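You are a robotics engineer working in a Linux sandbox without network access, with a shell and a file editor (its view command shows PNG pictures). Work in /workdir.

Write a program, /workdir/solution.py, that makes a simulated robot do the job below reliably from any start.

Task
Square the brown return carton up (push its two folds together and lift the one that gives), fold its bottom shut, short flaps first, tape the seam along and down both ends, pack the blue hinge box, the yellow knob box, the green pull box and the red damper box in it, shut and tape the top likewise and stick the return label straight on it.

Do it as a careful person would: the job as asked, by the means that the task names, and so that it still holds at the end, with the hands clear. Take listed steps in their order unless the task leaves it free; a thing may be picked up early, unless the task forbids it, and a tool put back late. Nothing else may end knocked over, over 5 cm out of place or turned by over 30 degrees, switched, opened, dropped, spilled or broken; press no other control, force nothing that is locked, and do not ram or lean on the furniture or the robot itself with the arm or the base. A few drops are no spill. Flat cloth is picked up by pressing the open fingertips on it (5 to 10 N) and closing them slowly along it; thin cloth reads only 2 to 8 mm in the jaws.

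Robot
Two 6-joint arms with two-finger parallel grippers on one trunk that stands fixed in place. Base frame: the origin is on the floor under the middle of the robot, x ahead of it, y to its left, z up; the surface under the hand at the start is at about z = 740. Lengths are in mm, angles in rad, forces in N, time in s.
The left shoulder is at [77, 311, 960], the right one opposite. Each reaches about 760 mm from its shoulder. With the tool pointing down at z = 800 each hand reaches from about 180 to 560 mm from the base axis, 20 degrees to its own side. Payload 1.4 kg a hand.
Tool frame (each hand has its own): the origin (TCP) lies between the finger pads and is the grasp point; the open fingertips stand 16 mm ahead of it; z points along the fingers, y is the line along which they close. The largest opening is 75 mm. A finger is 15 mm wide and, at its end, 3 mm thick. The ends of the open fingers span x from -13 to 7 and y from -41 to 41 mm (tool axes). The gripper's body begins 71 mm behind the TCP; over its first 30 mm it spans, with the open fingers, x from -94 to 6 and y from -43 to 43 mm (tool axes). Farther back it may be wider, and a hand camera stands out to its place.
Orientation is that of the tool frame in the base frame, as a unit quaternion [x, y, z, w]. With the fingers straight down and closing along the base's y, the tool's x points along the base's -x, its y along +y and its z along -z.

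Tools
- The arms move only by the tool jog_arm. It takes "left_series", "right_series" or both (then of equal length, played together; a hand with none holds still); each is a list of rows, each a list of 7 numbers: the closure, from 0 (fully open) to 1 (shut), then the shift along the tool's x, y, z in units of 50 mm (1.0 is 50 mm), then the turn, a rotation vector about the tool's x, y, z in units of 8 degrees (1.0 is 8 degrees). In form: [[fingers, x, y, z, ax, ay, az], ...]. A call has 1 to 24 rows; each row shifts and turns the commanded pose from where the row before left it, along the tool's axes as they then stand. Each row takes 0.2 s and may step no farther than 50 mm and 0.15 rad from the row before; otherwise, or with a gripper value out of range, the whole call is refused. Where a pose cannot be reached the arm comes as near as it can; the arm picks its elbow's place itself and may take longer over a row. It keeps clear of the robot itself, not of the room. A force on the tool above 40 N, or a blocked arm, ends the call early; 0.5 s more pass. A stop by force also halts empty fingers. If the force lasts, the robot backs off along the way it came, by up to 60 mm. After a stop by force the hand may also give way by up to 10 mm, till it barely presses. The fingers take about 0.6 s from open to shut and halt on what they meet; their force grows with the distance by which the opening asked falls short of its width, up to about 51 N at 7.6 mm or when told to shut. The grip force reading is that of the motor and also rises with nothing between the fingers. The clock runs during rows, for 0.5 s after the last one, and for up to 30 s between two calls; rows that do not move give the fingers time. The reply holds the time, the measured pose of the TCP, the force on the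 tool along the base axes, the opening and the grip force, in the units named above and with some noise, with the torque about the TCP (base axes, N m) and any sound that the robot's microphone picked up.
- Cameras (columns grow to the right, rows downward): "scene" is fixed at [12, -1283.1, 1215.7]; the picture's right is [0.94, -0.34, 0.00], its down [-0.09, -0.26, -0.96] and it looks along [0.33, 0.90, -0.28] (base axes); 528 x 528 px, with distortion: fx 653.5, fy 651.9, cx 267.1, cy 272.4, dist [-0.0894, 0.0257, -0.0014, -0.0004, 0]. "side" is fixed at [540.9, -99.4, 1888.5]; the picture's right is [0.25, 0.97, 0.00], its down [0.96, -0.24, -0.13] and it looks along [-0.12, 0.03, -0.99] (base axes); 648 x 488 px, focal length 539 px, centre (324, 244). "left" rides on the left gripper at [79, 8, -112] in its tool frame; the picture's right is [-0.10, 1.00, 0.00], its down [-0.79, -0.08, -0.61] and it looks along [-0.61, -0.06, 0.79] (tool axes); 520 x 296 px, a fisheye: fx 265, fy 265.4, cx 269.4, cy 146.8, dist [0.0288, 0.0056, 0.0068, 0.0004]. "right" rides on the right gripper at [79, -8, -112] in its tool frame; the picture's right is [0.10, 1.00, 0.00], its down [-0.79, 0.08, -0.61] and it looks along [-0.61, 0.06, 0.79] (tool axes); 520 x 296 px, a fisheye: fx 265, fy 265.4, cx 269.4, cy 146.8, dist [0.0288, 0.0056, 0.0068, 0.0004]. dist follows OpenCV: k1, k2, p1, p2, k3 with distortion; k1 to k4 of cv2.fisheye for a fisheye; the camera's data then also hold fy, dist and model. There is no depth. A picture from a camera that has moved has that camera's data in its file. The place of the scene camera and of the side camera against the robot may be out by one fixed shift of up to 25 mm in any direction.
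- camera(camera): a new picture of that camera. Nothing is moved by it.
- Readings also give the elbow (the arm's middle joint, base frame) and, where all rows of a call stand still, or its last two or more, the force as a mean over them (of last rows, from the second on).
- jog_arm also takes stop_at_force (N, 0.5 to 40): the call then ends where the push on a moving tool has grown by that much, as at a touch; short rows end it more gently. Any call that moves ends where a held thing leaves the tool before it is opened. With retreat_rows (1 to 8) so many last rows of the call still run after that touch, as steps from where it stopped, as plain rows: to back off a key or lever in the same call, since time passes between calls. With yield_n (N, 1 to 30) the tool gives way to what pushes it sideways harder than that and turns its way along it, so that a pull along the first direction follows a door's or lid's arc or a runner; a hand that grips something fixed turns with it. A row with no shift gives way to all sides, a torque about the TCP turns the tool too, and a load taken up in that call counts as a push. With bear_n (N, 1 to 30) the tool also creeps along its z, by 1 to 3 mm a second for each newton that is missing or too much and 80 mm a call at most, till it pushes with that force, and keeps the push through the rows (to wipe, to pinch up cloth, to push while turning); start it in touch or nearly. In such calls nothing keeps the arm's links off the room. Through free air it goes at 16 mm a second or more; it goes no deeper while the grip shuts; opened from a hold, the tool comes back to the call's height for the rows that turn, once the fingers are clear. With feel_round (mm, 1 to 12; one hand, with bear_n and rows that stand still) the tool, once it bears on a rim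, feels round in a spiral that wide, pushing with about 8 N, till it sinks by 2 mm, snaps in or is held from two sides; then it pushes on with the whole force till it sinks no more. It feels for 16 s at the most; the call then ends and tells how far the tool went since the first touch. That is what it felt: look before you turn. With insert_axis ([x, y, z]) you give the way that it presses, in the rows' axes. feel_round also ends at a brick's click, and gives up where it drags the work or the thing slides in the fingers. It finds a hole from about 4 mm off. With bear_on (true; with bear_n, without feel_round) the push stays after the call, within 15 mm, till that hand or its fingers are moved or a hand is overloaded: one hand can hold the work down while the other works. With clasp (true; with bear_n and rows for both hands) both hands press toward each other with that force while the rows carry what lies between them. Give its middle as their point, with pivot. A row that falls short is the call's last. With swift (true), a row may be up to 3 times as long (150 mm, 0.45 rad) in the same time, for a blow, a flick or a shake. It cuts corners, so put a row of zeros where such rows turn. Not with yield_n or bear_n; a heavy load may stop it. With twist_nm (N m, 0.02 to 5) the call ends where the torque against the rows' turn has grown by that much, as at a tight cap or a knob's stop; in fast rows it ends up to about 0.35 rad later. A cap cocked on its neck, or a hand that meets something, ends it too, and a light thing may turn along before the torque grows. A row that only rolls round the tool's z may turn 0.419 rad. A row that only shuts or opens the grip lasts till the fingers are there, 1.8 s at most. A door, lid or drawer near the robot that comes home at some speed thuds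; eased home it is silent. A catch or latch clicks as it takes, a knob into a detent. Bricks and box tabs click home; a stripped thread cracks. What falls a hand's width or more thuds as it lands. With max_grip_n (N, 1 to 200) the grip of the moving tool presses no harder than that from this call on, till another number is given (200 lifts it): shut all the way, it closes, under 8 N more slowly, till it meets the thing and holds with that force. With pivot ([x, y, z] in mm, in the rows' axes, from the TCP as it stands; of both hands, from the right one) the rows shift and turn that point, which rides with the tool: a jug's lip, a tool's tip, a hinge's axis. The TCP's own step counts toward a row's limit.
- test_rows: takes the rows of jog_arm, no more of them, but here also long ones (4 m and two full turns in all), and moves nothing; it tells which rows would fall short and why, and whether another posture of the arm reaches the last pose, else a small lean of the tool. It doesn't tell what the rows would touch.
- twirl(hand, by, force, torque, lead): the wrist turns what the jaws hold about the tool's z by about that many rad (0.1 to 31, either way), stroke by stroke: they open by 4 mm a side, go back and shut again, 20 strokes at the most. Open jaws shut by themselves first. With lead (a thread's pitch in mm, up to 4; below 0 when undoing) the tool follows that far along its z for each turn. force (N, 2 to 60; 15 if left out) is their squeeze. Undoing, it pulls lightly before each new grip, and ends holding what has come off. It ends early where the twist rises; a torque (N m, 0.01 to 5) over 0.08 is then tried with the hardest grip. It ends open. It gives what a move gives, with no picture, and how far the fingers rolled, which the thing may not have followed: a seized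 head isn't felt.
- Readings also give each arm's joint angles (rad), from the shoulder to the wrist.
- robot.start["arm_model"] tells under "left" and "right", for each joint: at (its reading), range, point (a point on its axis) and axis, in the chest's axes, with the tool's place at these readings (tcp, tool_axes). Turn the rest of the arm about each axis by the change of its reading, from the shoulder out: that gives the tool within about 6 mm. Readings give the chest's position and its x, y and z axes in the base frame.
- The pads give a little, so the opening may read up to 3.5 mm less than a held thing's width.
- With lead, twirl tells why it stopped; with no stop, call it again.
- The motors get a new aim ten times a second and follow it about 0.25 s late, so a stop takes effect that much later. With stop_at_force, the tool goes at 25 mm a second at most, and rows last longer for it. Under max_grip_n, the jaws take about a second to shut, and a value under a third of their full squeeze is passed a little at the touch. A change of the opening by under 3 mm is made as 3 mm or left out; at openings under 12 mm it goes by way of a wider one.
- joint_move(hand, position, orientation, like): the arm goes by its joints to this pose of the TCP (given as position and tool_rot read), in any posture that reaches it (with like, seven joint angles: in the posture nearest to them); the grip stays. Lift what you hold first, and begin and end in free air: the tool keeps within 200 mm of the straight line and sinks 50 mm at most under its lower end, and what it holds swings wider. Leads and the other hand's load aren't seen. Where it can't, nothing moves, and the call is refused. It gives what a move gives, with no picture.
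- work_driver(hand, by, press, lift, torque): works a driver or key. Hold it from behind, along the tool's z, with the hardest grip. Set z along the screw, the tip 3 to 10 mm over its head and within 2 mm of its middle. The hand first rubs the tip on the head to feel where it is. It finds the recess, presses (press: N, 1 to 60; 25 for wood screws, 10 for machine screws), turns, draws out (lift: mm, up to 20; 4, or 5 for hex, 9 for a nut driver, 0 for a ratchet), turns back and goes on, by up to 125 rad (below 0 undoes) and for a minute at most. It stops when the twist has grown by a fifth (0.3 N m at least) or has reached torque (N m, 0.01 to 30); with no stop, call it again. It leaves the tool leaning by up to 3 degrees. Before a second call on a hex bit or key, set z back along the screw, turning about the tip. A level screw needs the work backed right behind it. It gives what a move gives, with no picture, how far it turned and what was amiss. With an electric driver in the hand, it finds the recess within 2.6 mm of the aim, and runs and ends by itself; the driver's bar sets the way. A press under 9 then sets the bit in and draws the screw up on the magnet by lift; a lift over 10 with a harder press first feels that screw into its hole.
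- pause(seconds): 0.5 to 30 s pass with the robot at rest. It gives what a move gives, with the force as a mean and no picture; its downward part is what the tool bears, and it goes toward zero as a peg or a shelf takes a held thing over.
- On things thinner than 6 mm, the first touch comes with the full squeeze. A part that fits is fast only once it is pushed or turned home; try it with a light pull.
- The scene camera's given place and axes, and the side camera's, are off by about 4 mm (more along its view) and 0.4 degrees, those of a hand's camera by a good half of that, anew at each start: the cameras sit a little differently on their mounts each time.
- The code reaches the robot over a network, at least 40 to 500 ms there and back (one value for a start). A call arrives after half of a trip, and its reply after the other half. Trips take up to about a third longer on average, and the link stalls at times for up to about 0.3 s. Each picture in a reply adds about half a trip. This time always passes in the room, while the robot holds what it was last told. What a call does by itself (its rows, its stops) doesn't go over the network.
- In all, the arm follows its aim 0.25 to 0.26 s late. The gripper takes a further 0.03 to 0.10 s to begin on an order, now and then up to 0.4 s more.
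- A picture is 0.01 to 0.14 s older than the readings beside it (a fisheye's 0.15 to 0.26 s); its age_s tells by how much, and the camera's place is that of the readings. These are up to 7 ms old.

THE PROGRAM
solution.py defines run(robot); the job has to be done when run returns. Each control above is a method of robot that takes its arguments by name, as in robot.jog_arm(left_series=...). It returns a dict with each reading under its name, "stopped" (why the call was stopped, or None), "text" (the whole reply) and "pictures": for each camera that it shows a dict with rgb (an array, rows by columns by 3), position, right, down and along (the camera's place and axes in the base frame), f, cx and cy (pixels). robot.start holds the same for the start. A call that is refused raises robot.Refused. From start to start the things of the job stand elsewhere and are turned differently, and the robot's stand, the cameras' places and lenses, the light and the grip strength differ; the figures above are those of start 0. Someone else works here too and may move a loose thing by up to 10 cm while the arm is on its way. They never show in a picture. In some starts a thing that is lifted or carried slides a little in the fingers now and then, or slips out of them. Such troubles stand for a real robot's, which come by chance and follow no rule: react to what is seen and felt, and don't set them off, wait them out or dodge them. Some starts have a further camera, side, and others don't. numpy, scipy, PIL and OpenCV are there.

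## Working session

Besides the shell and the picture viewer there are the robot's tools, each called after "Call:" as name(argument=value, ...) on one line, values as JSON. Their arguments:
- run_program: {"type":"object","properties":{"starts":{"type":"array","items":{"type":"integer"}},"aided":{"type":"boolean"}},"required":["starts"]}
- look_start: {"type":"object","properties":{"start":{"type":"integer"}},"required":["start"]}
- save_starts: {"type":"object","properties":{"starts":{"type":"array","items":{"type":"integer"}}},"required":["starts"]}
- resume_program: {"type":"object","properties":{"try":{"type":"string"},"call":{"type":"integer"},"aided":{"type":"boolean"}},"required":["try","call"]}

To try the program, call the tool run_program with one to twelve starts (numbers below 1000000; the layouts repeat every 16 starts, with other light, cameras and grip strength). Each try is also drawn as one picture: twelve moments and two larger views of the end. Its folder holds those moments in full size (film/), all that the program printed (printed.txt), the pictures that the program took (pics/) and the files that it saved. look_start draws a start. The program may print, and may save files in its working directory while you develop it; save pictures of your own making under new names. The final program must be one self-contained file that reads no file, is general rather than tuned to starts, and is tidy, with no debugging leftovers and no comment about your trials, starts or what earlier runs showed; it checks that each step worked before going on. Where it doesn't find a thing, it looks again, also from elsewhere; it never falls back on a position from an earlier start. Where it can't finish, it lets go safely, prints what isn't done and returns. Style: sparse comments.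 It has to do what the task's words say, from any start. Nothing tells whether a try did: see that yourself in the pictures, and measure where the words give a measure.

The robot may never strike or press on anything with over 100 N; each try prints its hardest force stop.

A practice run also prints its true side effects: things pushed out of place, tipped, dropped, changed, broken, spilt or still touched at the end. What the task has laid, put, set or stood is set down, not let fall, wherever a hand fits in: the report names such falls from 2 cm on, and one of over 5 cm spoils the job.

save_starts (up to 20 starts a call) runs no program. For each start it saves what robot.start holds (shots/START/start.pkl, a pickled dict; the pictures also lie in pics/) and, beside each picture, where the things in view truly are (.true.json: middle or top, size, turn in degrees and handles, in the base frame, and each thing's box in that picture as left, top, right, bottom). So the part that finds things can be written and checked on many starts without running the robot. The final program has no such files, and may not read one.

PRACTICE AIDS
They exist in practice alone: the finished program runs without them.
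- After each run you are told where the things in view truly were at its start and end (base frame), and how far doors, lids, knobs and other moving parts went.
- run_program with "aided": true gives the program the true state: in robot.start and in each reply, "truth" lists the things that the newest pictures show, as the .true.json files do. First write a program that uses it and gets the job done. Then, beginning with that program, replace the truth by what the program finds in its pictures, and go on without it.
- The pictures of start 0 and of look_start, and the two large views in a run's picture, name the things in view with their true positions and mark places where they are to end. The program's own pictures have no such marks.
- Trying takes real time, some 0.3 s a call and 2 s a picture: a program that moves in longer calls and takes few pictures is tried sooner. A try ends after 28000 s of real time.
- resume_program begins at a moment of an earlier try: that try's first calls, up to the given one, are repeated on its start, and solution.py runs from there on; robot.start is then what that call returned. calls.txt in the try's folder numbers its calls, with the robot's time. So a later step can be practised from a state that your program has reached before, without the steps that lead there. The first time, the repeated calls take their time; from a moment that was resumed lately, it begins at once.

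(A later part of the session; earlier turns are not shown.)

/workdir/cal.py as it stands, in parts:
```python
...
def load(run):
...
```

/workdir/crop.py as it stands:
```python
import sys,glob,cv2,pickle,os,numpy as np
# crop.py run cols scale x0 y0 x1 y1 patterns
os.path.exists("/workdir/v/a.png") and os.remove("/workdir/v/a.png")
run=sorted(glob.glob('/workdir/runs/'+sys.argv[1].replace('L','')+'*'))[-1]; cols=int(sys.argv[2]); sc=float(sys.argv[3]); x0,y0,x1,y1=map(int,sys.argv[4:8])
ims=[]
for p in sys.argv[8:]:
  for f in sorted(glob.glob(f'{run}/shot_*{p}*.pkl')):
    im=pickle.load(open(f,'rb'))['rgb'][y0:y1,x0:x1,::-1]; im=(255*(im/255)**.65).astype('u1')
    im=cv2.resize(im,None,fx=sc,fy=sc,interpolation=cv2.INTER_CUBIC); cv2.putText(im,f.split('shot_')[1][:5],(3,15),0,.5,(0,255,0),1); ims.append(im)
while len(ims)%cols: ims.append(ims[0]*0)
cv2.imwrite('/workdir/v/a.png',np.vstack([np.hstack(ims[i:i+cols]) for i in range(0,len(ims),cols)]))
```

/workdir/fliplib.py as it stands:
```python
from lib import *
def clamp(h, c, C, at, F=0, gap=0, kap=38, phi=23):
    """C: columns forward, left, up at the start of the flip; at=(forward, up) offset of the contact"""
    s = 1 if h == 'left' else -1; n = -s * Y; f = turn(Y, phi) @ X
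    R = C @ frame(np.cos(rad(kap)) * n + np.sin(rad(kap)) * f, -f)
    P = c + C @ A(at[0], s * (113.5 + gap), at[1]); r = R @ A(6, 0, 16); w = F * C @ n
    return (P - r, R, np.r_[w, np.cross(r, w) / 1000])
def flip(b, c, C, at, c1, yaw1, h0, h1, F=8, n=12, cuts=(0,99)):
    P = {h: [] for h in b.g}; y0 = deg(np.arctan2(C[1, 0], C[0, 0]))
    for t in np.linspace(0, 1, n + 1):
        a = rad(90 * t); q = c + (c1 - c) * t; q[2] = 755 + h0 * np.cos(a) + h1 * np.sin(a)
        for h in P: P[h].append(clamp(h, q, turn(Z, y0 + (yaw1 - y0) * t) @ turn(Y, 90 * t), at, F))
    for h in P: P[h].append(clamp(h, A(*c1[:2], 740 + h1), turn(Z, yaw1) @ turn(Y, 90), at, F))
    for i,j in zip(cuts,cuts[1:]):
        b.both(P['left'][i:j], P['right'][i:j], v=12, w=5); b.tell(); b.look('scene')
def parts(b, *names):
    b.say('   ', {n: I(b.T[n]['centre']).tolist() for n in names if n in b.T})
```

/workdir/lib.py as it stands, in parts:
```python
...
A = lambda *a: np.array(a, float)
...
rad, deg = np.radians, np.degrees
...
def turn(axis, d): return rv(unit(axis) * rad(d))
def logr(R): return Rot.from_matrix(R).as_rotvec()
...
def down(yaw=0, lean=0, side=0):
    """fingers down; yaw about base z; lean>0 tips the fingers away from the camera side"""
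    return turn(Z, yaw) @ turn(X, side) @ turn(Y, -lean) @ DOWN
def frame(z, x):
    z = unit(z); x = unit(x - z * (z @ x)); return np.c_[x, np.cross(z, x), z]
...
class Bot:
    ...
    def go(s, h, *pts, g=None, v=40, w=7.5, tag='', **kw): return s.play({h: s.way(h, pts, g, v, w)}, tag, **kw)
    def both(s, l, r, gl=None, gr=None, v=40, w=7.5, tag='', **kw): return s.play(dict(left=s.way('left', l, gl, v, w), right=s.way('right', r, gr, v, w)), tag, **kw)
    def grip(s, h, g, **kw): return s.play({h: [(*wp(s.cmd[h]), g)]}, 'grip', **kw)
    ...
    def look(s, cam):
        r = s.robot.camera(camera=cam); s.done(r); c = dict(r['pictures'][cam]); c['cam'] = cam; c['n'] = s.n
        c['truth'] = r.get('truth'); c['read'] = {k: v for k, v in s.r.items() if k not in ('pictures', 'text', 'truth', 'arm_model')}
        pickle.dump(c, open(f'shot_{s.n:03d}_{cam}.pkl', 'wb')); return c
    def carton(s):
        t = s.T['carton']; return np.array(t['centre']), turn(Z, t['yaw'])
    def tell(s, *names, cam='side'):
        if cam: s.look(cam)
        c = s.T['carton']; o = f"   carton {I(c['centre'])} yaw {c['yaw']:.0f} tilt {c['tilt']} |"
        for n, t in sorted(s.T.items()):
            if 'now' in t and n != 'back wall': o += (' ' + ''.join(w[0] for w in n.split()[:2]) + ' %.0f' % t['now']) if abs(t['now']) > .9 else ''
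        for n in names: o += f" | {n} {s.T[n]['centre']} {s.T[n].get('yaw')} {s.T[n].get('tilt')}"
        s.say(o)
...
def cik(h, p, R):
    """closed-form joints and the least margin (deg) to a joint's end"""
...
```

```bash
cd /workdir && python3 - <<'E'
import pickle,cv2,numpy as np
a=[pickle.load(open(f'runs/037_start12/shot_{n}_right.pkl','rb'))['rgb'][:,:,::-1] for n in ('064','067')]
b=[cv2.resize(pickle.load(open(f'runs/037_start12/shot_{n}_side.pkl','rb'))['rgb'][140:360,130:430,::-1],(520,381),interpolation=cv2.INTER_CUBIC) for n in ('063','066')]
cv2.imwrite('v/a.png',np.vstack([np.hstack(a),np.hstack(b)]))
E
```

```text
(no output)
```

View /workdir/v/a.png

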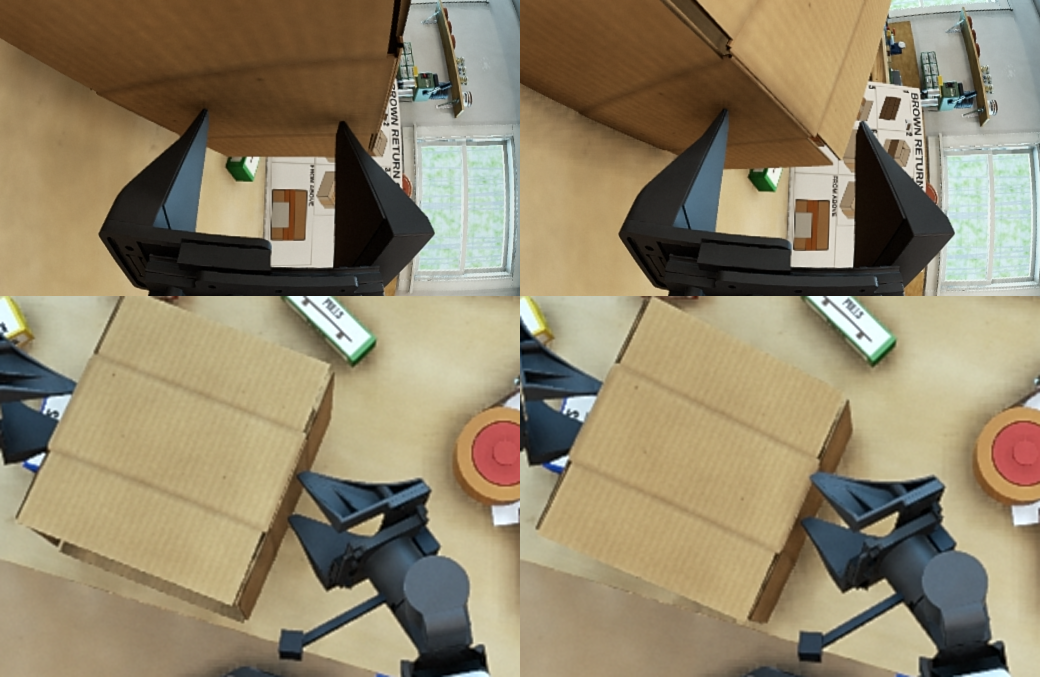

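```bash
cd /workdir && python3 - <<'E'
from lib import *
H=pickle.load(open('runs/037_start12/state.pkl','rb'))
for x in H:
    if x['n'] in (48,52,56,59,62,65,68):
        for h in ('left','right'):
            print(x['n'],h[0],x['raw'][h][0]-x['cmd'][h][0],deg(logr(x['raw'][h][1]@x['cmd'][h][1].T)),x['back'][h],deg(x['q'][h]))
E
cat runs/037_start12/calls.txt | tail -28 | tr '\n' ';'
```

```text
48 l [ -9.1 -15.2  15.9] [-4.1 -0.3 -4.3] [ 1.  -1.  -0.2  1.   1.   1. ] [-21.1  32.9 121.  -11.2  15.6  56. ]
48 r [-15.2  25.2  30.8] [6.5 0.  5.8] [ 1. -1.  1.  1.  1.  1.] [ 27.5  34.1 137.2 -68.   67.1 108.2]
52 l [ -9.1 -15.2  15.9] [-4.1 -0.3 -4.3] [ 1.  -1.  -0.2  1.   1.   1. ] [-21.1  32.9 120.9 -11.   15.6  56. ]
52 r [-15.2  25.2  30.8] [6.5 0.  5.8] [ 1. -1.  1.  1.  1.  1.] [ 27.5  34.  137.3 -68.   67.2 108.2]
56 l [ -7.3 -14.6  16.9] [-3.6 -1.4 -4.4] [ 1. -1. -1.  1.  1. -1.] [-21.   32.9 120.1  -8.7  15.7  55.2]
56 r [-14.3  25.9  33.1] [ 6.7 -0.3  6. ] [ 0.8 -1.   0.3  1.   0.2  1. ] [ 27.5  33.5 137.3 -67.1  67.1 108.5]
59 l [ -7.1 -14.7  17. ] [-3.7 -1.3 -4.3] [ 1. -1. -1.  1.  1. -1.] [-21.   32.9 119.9  -8.   15.7  55.3]
59 r [-13.2  26.8  35.7] [ 7.  -0.6  6.3] [ 0.5 -1.  -0.4  1.  -0.6  1. ] [ 27.5  32.9 137.2 -65.6  67.1 108.6]
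62 l [ -6.6 -14.8  17.4] [-3.8 -1.3 -4.1] [ 1. -1. -1.  1.  1. -1.] [-21.   32.9 117.8  -2.1  16.4  52.9]
62 r [-11.3  26.9  38.1] [ 7.2 -0.9  6.2] [-0. -1. -1.  1. -1.  1.] [ 27.4  32.4 136.6 -63.5  66.8 109.9]
65 l [ -6.2 -14.9  17.2] [-3.9 -1.1 -3.9] [ 1.  -0.8 -1.   1.   1.  -1. ] [-19.9  32.8 116.6   1.7  17.3  52.9]
65 r [-10.   26.1  38.7] [ 7.3 -1.   5.9] [-0.6 -1.  -1.   1.  -1.   1. ] [ 27.5  31.3 135.8 -60.8  64.9 110.6]
68 l [ -5.8 -15.1  15.8] [-4.2 -0.7 -3.5] [ 1.  -0.1 -1.   1.   1.  -1. ] [-19.9  32.9 114.5   6.7  17.4  51.8]
68 r [-8.7 25.6 39.5] [ 7.4 -1.   5.6] [-1. -1. -1.  1. -1.  1.] [ 27.5  30.2 134.9 -57.7  63.2 112. ]
43 87.3 s jog_arm;44 87.7 s camera;45 93.6 s jog_arm;46 93.9 s camera;47 96.7 s jog_arm;48 99.4 s jog_arm;49 99.8 s camera;50 100.2 s camera;51 109.2 s pause;52 110.2 s jog_arm;53 110.5 s camera;54 111.0 s camera;55 120.0 s pause;56 121.1 s jog_arm;57 121.4 s camera;58 121.9 s camera;59 123.3 s jog_arm;60 123.7 s camera;61 124.2 s camera;62 125.8 s jog_arm;63 126.2 s camera;64 126.7 s camera;65 128.1 s jog_arm;66 128.5 s camera;67 129.0 s camera;68 130.6 s jog_arm;69 131.0 s camera;70 131.6 s camera;
```

```bash
cd /workdir
cat >> fliplib.py <<'E'
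def tip_pose(e, yaw, th, beta, side, y=0, depth=18, psi=0):
    """e: pivot edge's middle on the table; th: pitch of the tube; beta: outward bend of the held flap"""
    C = turn(Z, yaw) @ turn(Y, th); Fl = C @ turn(Y, beta)
    P = e + C @ A(-177, y, 155) - Fl @ X * (76 - depth)
    return P, Fl @ turn(Z, psi) @ frame(X, side * Y)
E
cat > t.py <<'E'
from fliplib import *
import itertools
def path(c,c1,side,y,psi,b0,b1):
    for t in np.linspace(0,1,7):
        e=A(c[0]+127,c[1],740)*(1-t)+A(c1[0]-78,c1[1],740)*t
        yield tip_pose(e,0,90*t,b0+(b1-b0)*t,side,y,25,psi)
def sc(h,P):
    m=99
    for p,R in P:
        m=min(m,cik(h,p,R)[1]); W=p+R@A(-44,0,-166)
        if W[2]<960: m=min(m,W[0]-175)
    return round(m)
for c in ((445,134),(445,50),(445,-50)):
 for c1 in ((400,-50),(420,0),(420,80)):
  o=''
  for h in ('left','right'):
   for side in (1,-1):
    r=max((sc(h,path(c,c1,side,y,psi,25,-20)),y,psi) for y in (-50,0,50) for psi in (-30,-15,0,15,30))
    o+=f' {h[0]}{side} {r}'
  print(c,c1,o)
E
python3 t.py
```

```text
(445, 134) (400, -50)  l1 (13, -50, -30) l-1 (2, 50, -30) r1 (2, -50, 30) r-1 (50, 0, 30)
(445, 134) (420, 0)  l1 (15, 50, 0) l-1 (3, 50, -30) r1 (1, -50, 30) r-1 (47, -50, 30)
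(445, 134) (420, 80)  l1 (23, 0, 0) l-1 (6, -50, -30) r1 (-1, -50, 30) r-1 (29, -50, 30)
(445, 50) (400, -50)  l1 (19, 50, -15) l-1 (2, 50, -30) r1 (7, -50, 30) r-1 (44, 50, 30)
(445, 50) (420, 0)  l1 (24, -50, -30) l-1 (6, 50, -30) r1 (6, -50, 30) r-1 (37, 0, 30)
(445, 50) (420, 80)  l1 (30, 0, -15) l-1 (10, 0, -30) r1 (0, -50, 30) r-1 (29, -50, 30)
(445, -50) (400, -50)  l1 (31, 0, -30) l-1 (2, 50, -30) r1 (8, 0, 30) r-1 (30, 0, 15)
(445, -50) (420, 0)  l1 (37, 0, -30) l-1 (6, 50, -30) r1 (6, -50, 30) r-1 (24, 50, 30)
(445, -50) (420, 80)  l1 (43, -50, -30) l-1 (8, 50, -30) r1 (0, -50, 30) r-1 (15, 0, 30)
```

```bash
cd /workdir && cat > solution.py <<'E'
import sys; sys.path.insert(0,'/workdir')
from fliplib import *
def run(robot):
    b=Bot(robot,('033_start12',43),cal=12); b.tell()
    c,C=b.carton(); c[2]=740; yaw=b.T['carton']['yaw']+90
    e0=c+turn(Z,yaw)@X*127; e1=A(420-78,20,740)
    def st(): b.tell(); parts(b,'left wall','right wall','back wall'); b.look('scene')
    at=lambda t,beta,dz=0,depth=25:tip_pose(e0+(e1-e0)*t+dz*Z,yaw*(1-t),90*t,beta,-1,-10,depth,25)
    p,R=at(0,22); 
    b.both([(A(330,380,950),down(0,20))],[b.cmd['right'][0]+A(-40,-30,30),(p-R@A(0,0,55),R)],gl=0,gr=.3)
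    b.go('right',(p,R),v=10); b.grip('right',1); st()
    for T in ((.1,.2,.3),(.4,.5,.6),(.7,.8,.9,1)):
        b.go('right',*[at(t,22-37*t) for t in T],v=10,w=4); st()
    b.grip('right',.5); st()
    p,R=b.cmd['right'][:2]; b.go('right',(p-R@A(0,0,50),R),v=10); st()
E
python3 dry.py 12 2>&1 | tail
```

```text
dry ok
```

Call:
resume_program(try="033_start12", call=43, aided=true)

```text
start 12: the program ran to its end; ended at 115 s after 21 calls; force stops 0; side effects: return carton back bottom is still touched; picture: runs/039_start12/film.png
truly, at the start (base frame, mm): brown return carton middle [430.0, 133.0, 742.0], turned -94.0 degrees; blue hinge box middle [457.0, 318.0, 759.0], turned 5.0 degrees; brown return carton inside top [386.0, 137.0, 818.0], turned -94.0 degrees; yellow knob box middle [555.0, 435.0, 759.0], turned 135.0 degrees; green pull box middle [685.0, 58.0, 755.0], turned -119.0 degrees; red damper box middle [673.0, 280.0, 754.0], turned -76.0 degrees; return label middle [547.0, -405.0, 815.0], turned -90.0 degrees; brown return carton back bottom flap middle [330.0, -9.0, 751.0], turned to 0.0 degrees (shut 90.0, open 0.0); brown return carton back wall middle [418.0, -16.0, 751.0], turned to 178.0 degrees (shut 90.0, open 0.0); brown return carton left bottom flap middle [348.0, 175.0, 748.0], turned to 0.0 degrees (shut 90.0, open 0.0); brown return carton left wall middle [433.0, 168.0, 748.0], turned to 2.0 degrees (shut 90.0, open 0.0); brown return carton front bottom flap middle [341.0, 140.0, 742.0], turned to 0.0 degrees (shut 90.0, open 0.0); brown return carton back top flap middle [507.0, -23.0, 751.0], turned to 0.0 degrees (shut 90.0, open 0.0); brown return carton left top flap middle [517.0, 162.0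, 748.0], turned to 0.0 degrees (shut 90.0, open 0.0); brown return carton front top flap middle [519.0, 126.0, 742.0], turned to 0.0 degrees (shut 90.0, open 0.0); red tape gun middle [545.0, -205.0, 769.0], turned 24.0 degrees
truly, at the end (base frame, mm): brown return carton middle [427.0, 116.0, 837.0], turned -90.0 degrees; blue hinge box middle [458.0, 318.0, 759.0], turned 4.0 degrees; brown return carton inside top [457.0, 116.0, 920.0], turned -90.0 degrees; yellow knob box middle [555.0, 435.0, 759.0], turned 135.0 degrees; green pull box middle [685.0, 58.0, 755.0], turned -119.0 degrees; red damper box middle [673.0, 280.0, 754.0], turned -76.0 degrees; return label middle [547.0, -405.0, 815.0], turned -90.0 degrees; brown return carton back bottom flap middle [480.0, 62.0, 997.0], turned to 0.2 degrees (shut 90.0, open 0.0); brown return carton right bottom flap middle [427.0, -24.0, 947.0], turned to -1.2 degrees (shut 90.0, open 0.0); brown return carton back wall middle [537.0, 61.0, 928.0], turned to 111.2 degrees (shut 90.0, open 0.0); brown return carton right wall middle [482.0, -23.0, 882.0], turned to 68.8 degrees (shut 90.0, open 0.0); brown return carton front bottom flap middle [370.0, 116.0, 905.0], turned to -0.0 degrees (shut 90.0, open 0.0); brown return carton back top flap middle [594.0, 61.0, 860.0], turned to 0.2 degrees (shut 90.0, open 0.0); brown return carton right top flap middle [536.0, -23.0, 817.0], turned to -0.0 degrees (shut 90.0, open 0.0); brown return carton left bottom flap middle [428.0, 200.0, 948.0], turned to 1.0 degrees (shut 90.0, open 0.0); brown return carton left wall middle [483.0, 200.0, 883.0], turned to 68.8 degrees (shut 90.0, open 0.0)
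truly, parts that move: brown return carton back bottom flap turns from 90 (shut) to 0 (open) degrees: 0 at the start, -14 to 4.9 on the way, 0.2 at the end; brown return carton back wall turns from 90 (shut) to 0 (open) degrees: 178 at the start, 87.5 to 178 on the way, 111.2 at the end; brown return carton left bottom flap turns from 90 (shut) to 0 (open) degrees: 0 at the start, 0 to 1 on the way, 1 at the end; brown return carton left wall turns from 90 (shut) to 0 (open) degrees: 2 at the start, 2 to 92.5 on the way, 68.8 at the end; brown return carton front bottom flap turns from 90 (shut) to 0 (open) degrees: 0 at the start, 0 to 0 on the way, -0 at the end; brown return carton back top flap turns from 90 (shut) to 0 (open) degrees: 0 at the start, 0 to 0.2 on the way, 0.2 at the end; brown return carton left top flap turns from 90 (shut) to 0 (open) degrees: 0 at the start, 0 to 0 on the way, 0 at the end; brown return carton front top flap turns from 90 (shut) to 0 (open) degrees: 0 at the start, 0 to 0 on the way, 0 at the end
```

```bash
cd /workdir && ./ll && python3 crop.py L 3 1 80 80 480 420 scene
```

```text
 carton [446 134 742] yaw -95 tilt 0 | lb 1 lw 92 rb 2 rw 92
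45 l [329 380 949] lag [-1 0 -1] [0 0 0] F [-1 0 0] o 75 
45 r [300 112 935] lag [0 -1 3] [0 0 0] F [0 0 0] o 53 
46 r [349 131 915] lag [1 -2 1] [0 0 0] F [-1 -1 1] o 53 
47 grip r [351 134 922] lag [3 1 8] [0 -1 0] F [0 -1 1] o 3 
 carton [461 134 745] yaw -92 tilt 4 | bb -14 lb 1 lw 90 rb 2 rw 90
 {'left wall': [470, 246, 822], 'right wall': [463, 23, 822], 'back wall': [472, 134, 898]}
50 r [378 87 990] lag [2 -3 0] [-1 -1 0] F [0 0 -1] o 3 
 carton [417 126 793] yaw -91 tilt 26 | bb -9 lb 1 lw 77 rb 2 rw 77
 {'left wall': [452, 220, 862], 'right wall': [448, -3, 859], 'back wall': [482, 91, 928]}
53 r [429 51 1022] lag [4 -1 6] [0 -1 0] F [-1 -2 -2] o 3 
 carton [407 112 831] yaw -90 tilt 45 | bb -6 lb 1 lw 71 rb 2 rw 71
 {'left wall': [458, 197, 886], 'right wall': [459, -26, 877], 'back wall': [510, 60, 932]}
56 r [505 1 1003] lag [22 -9 37] [0 -8 -1] F [-3 -4 4] o 3 
 carton [448 111 859] yaw -90 tilt 70 | bb 5 lb 1 lw 46 rb -1 rw 46
 {'left wall': [502, 170, 881], 'right wall': [500, -53, 872], 'back wall': [554, 6, 894]}
59 grip r [491 6 975] lag [7 -4 8] [0 -1 0] F [0 -1 1] o 38 
 carton [421 117 839] yaw -90 tilt 52 | lb 1 lw 67 rb -1 rw 67
 {'left wall': [478, 199, 883], 'right wall': [475, -25, 882], 'back wall': [533, 57, 926]}
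62 r [472 -13 1005] lag [0 -2 -5] [0 1 0] F [0 0 -1] o 38 
 carton [416 116 837] yaw -90 tilt 50 | lb 1 lw 69 rb -1 rw 69
 {'left wall': [472, 200, 883], 'right wall': [471, -23, 882], 'back wall': [526, 61, 928]}
```

View /workdir/v/a.png

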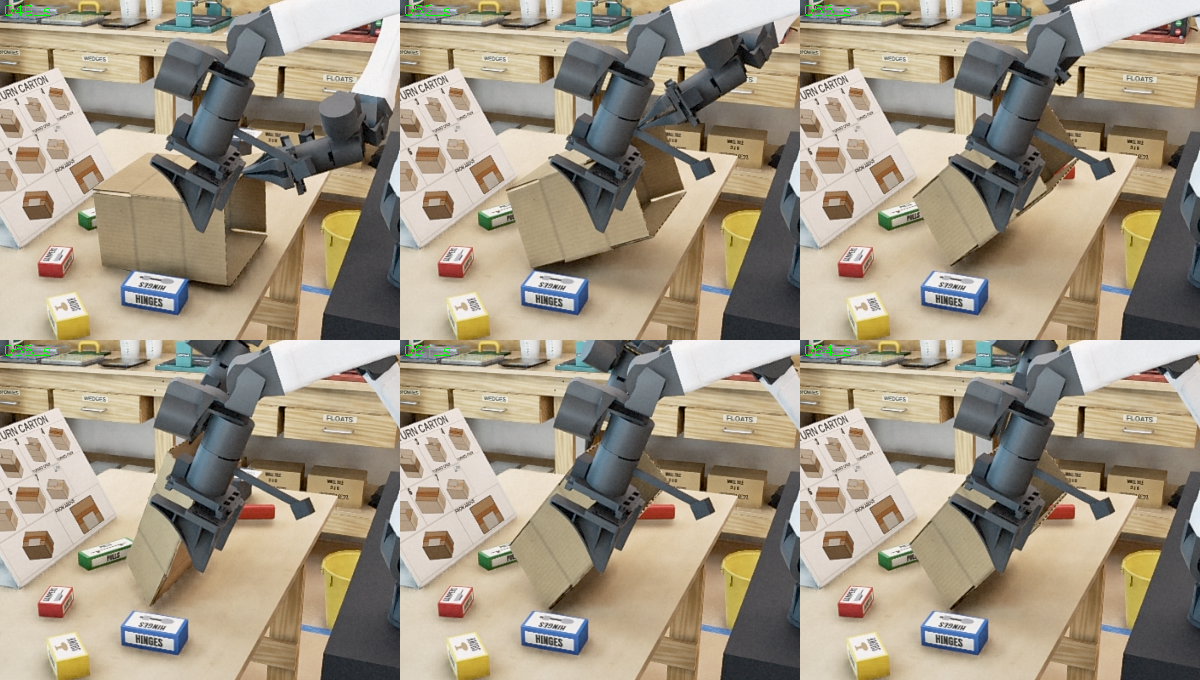

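```bash
cd /workdir && ls
```

```text
__pycache__
cal.py
cal2.py
cal3.py
cal4.py
crop.py
dry.py
exp_over.py
exp_square.py
fliplib.py
fr.py
gunlib.py
lay.py
lib.py
lib0.py
ll
ov.py
pics
runs
sheet.py
shots
solution.py
start0
t.py
v
```

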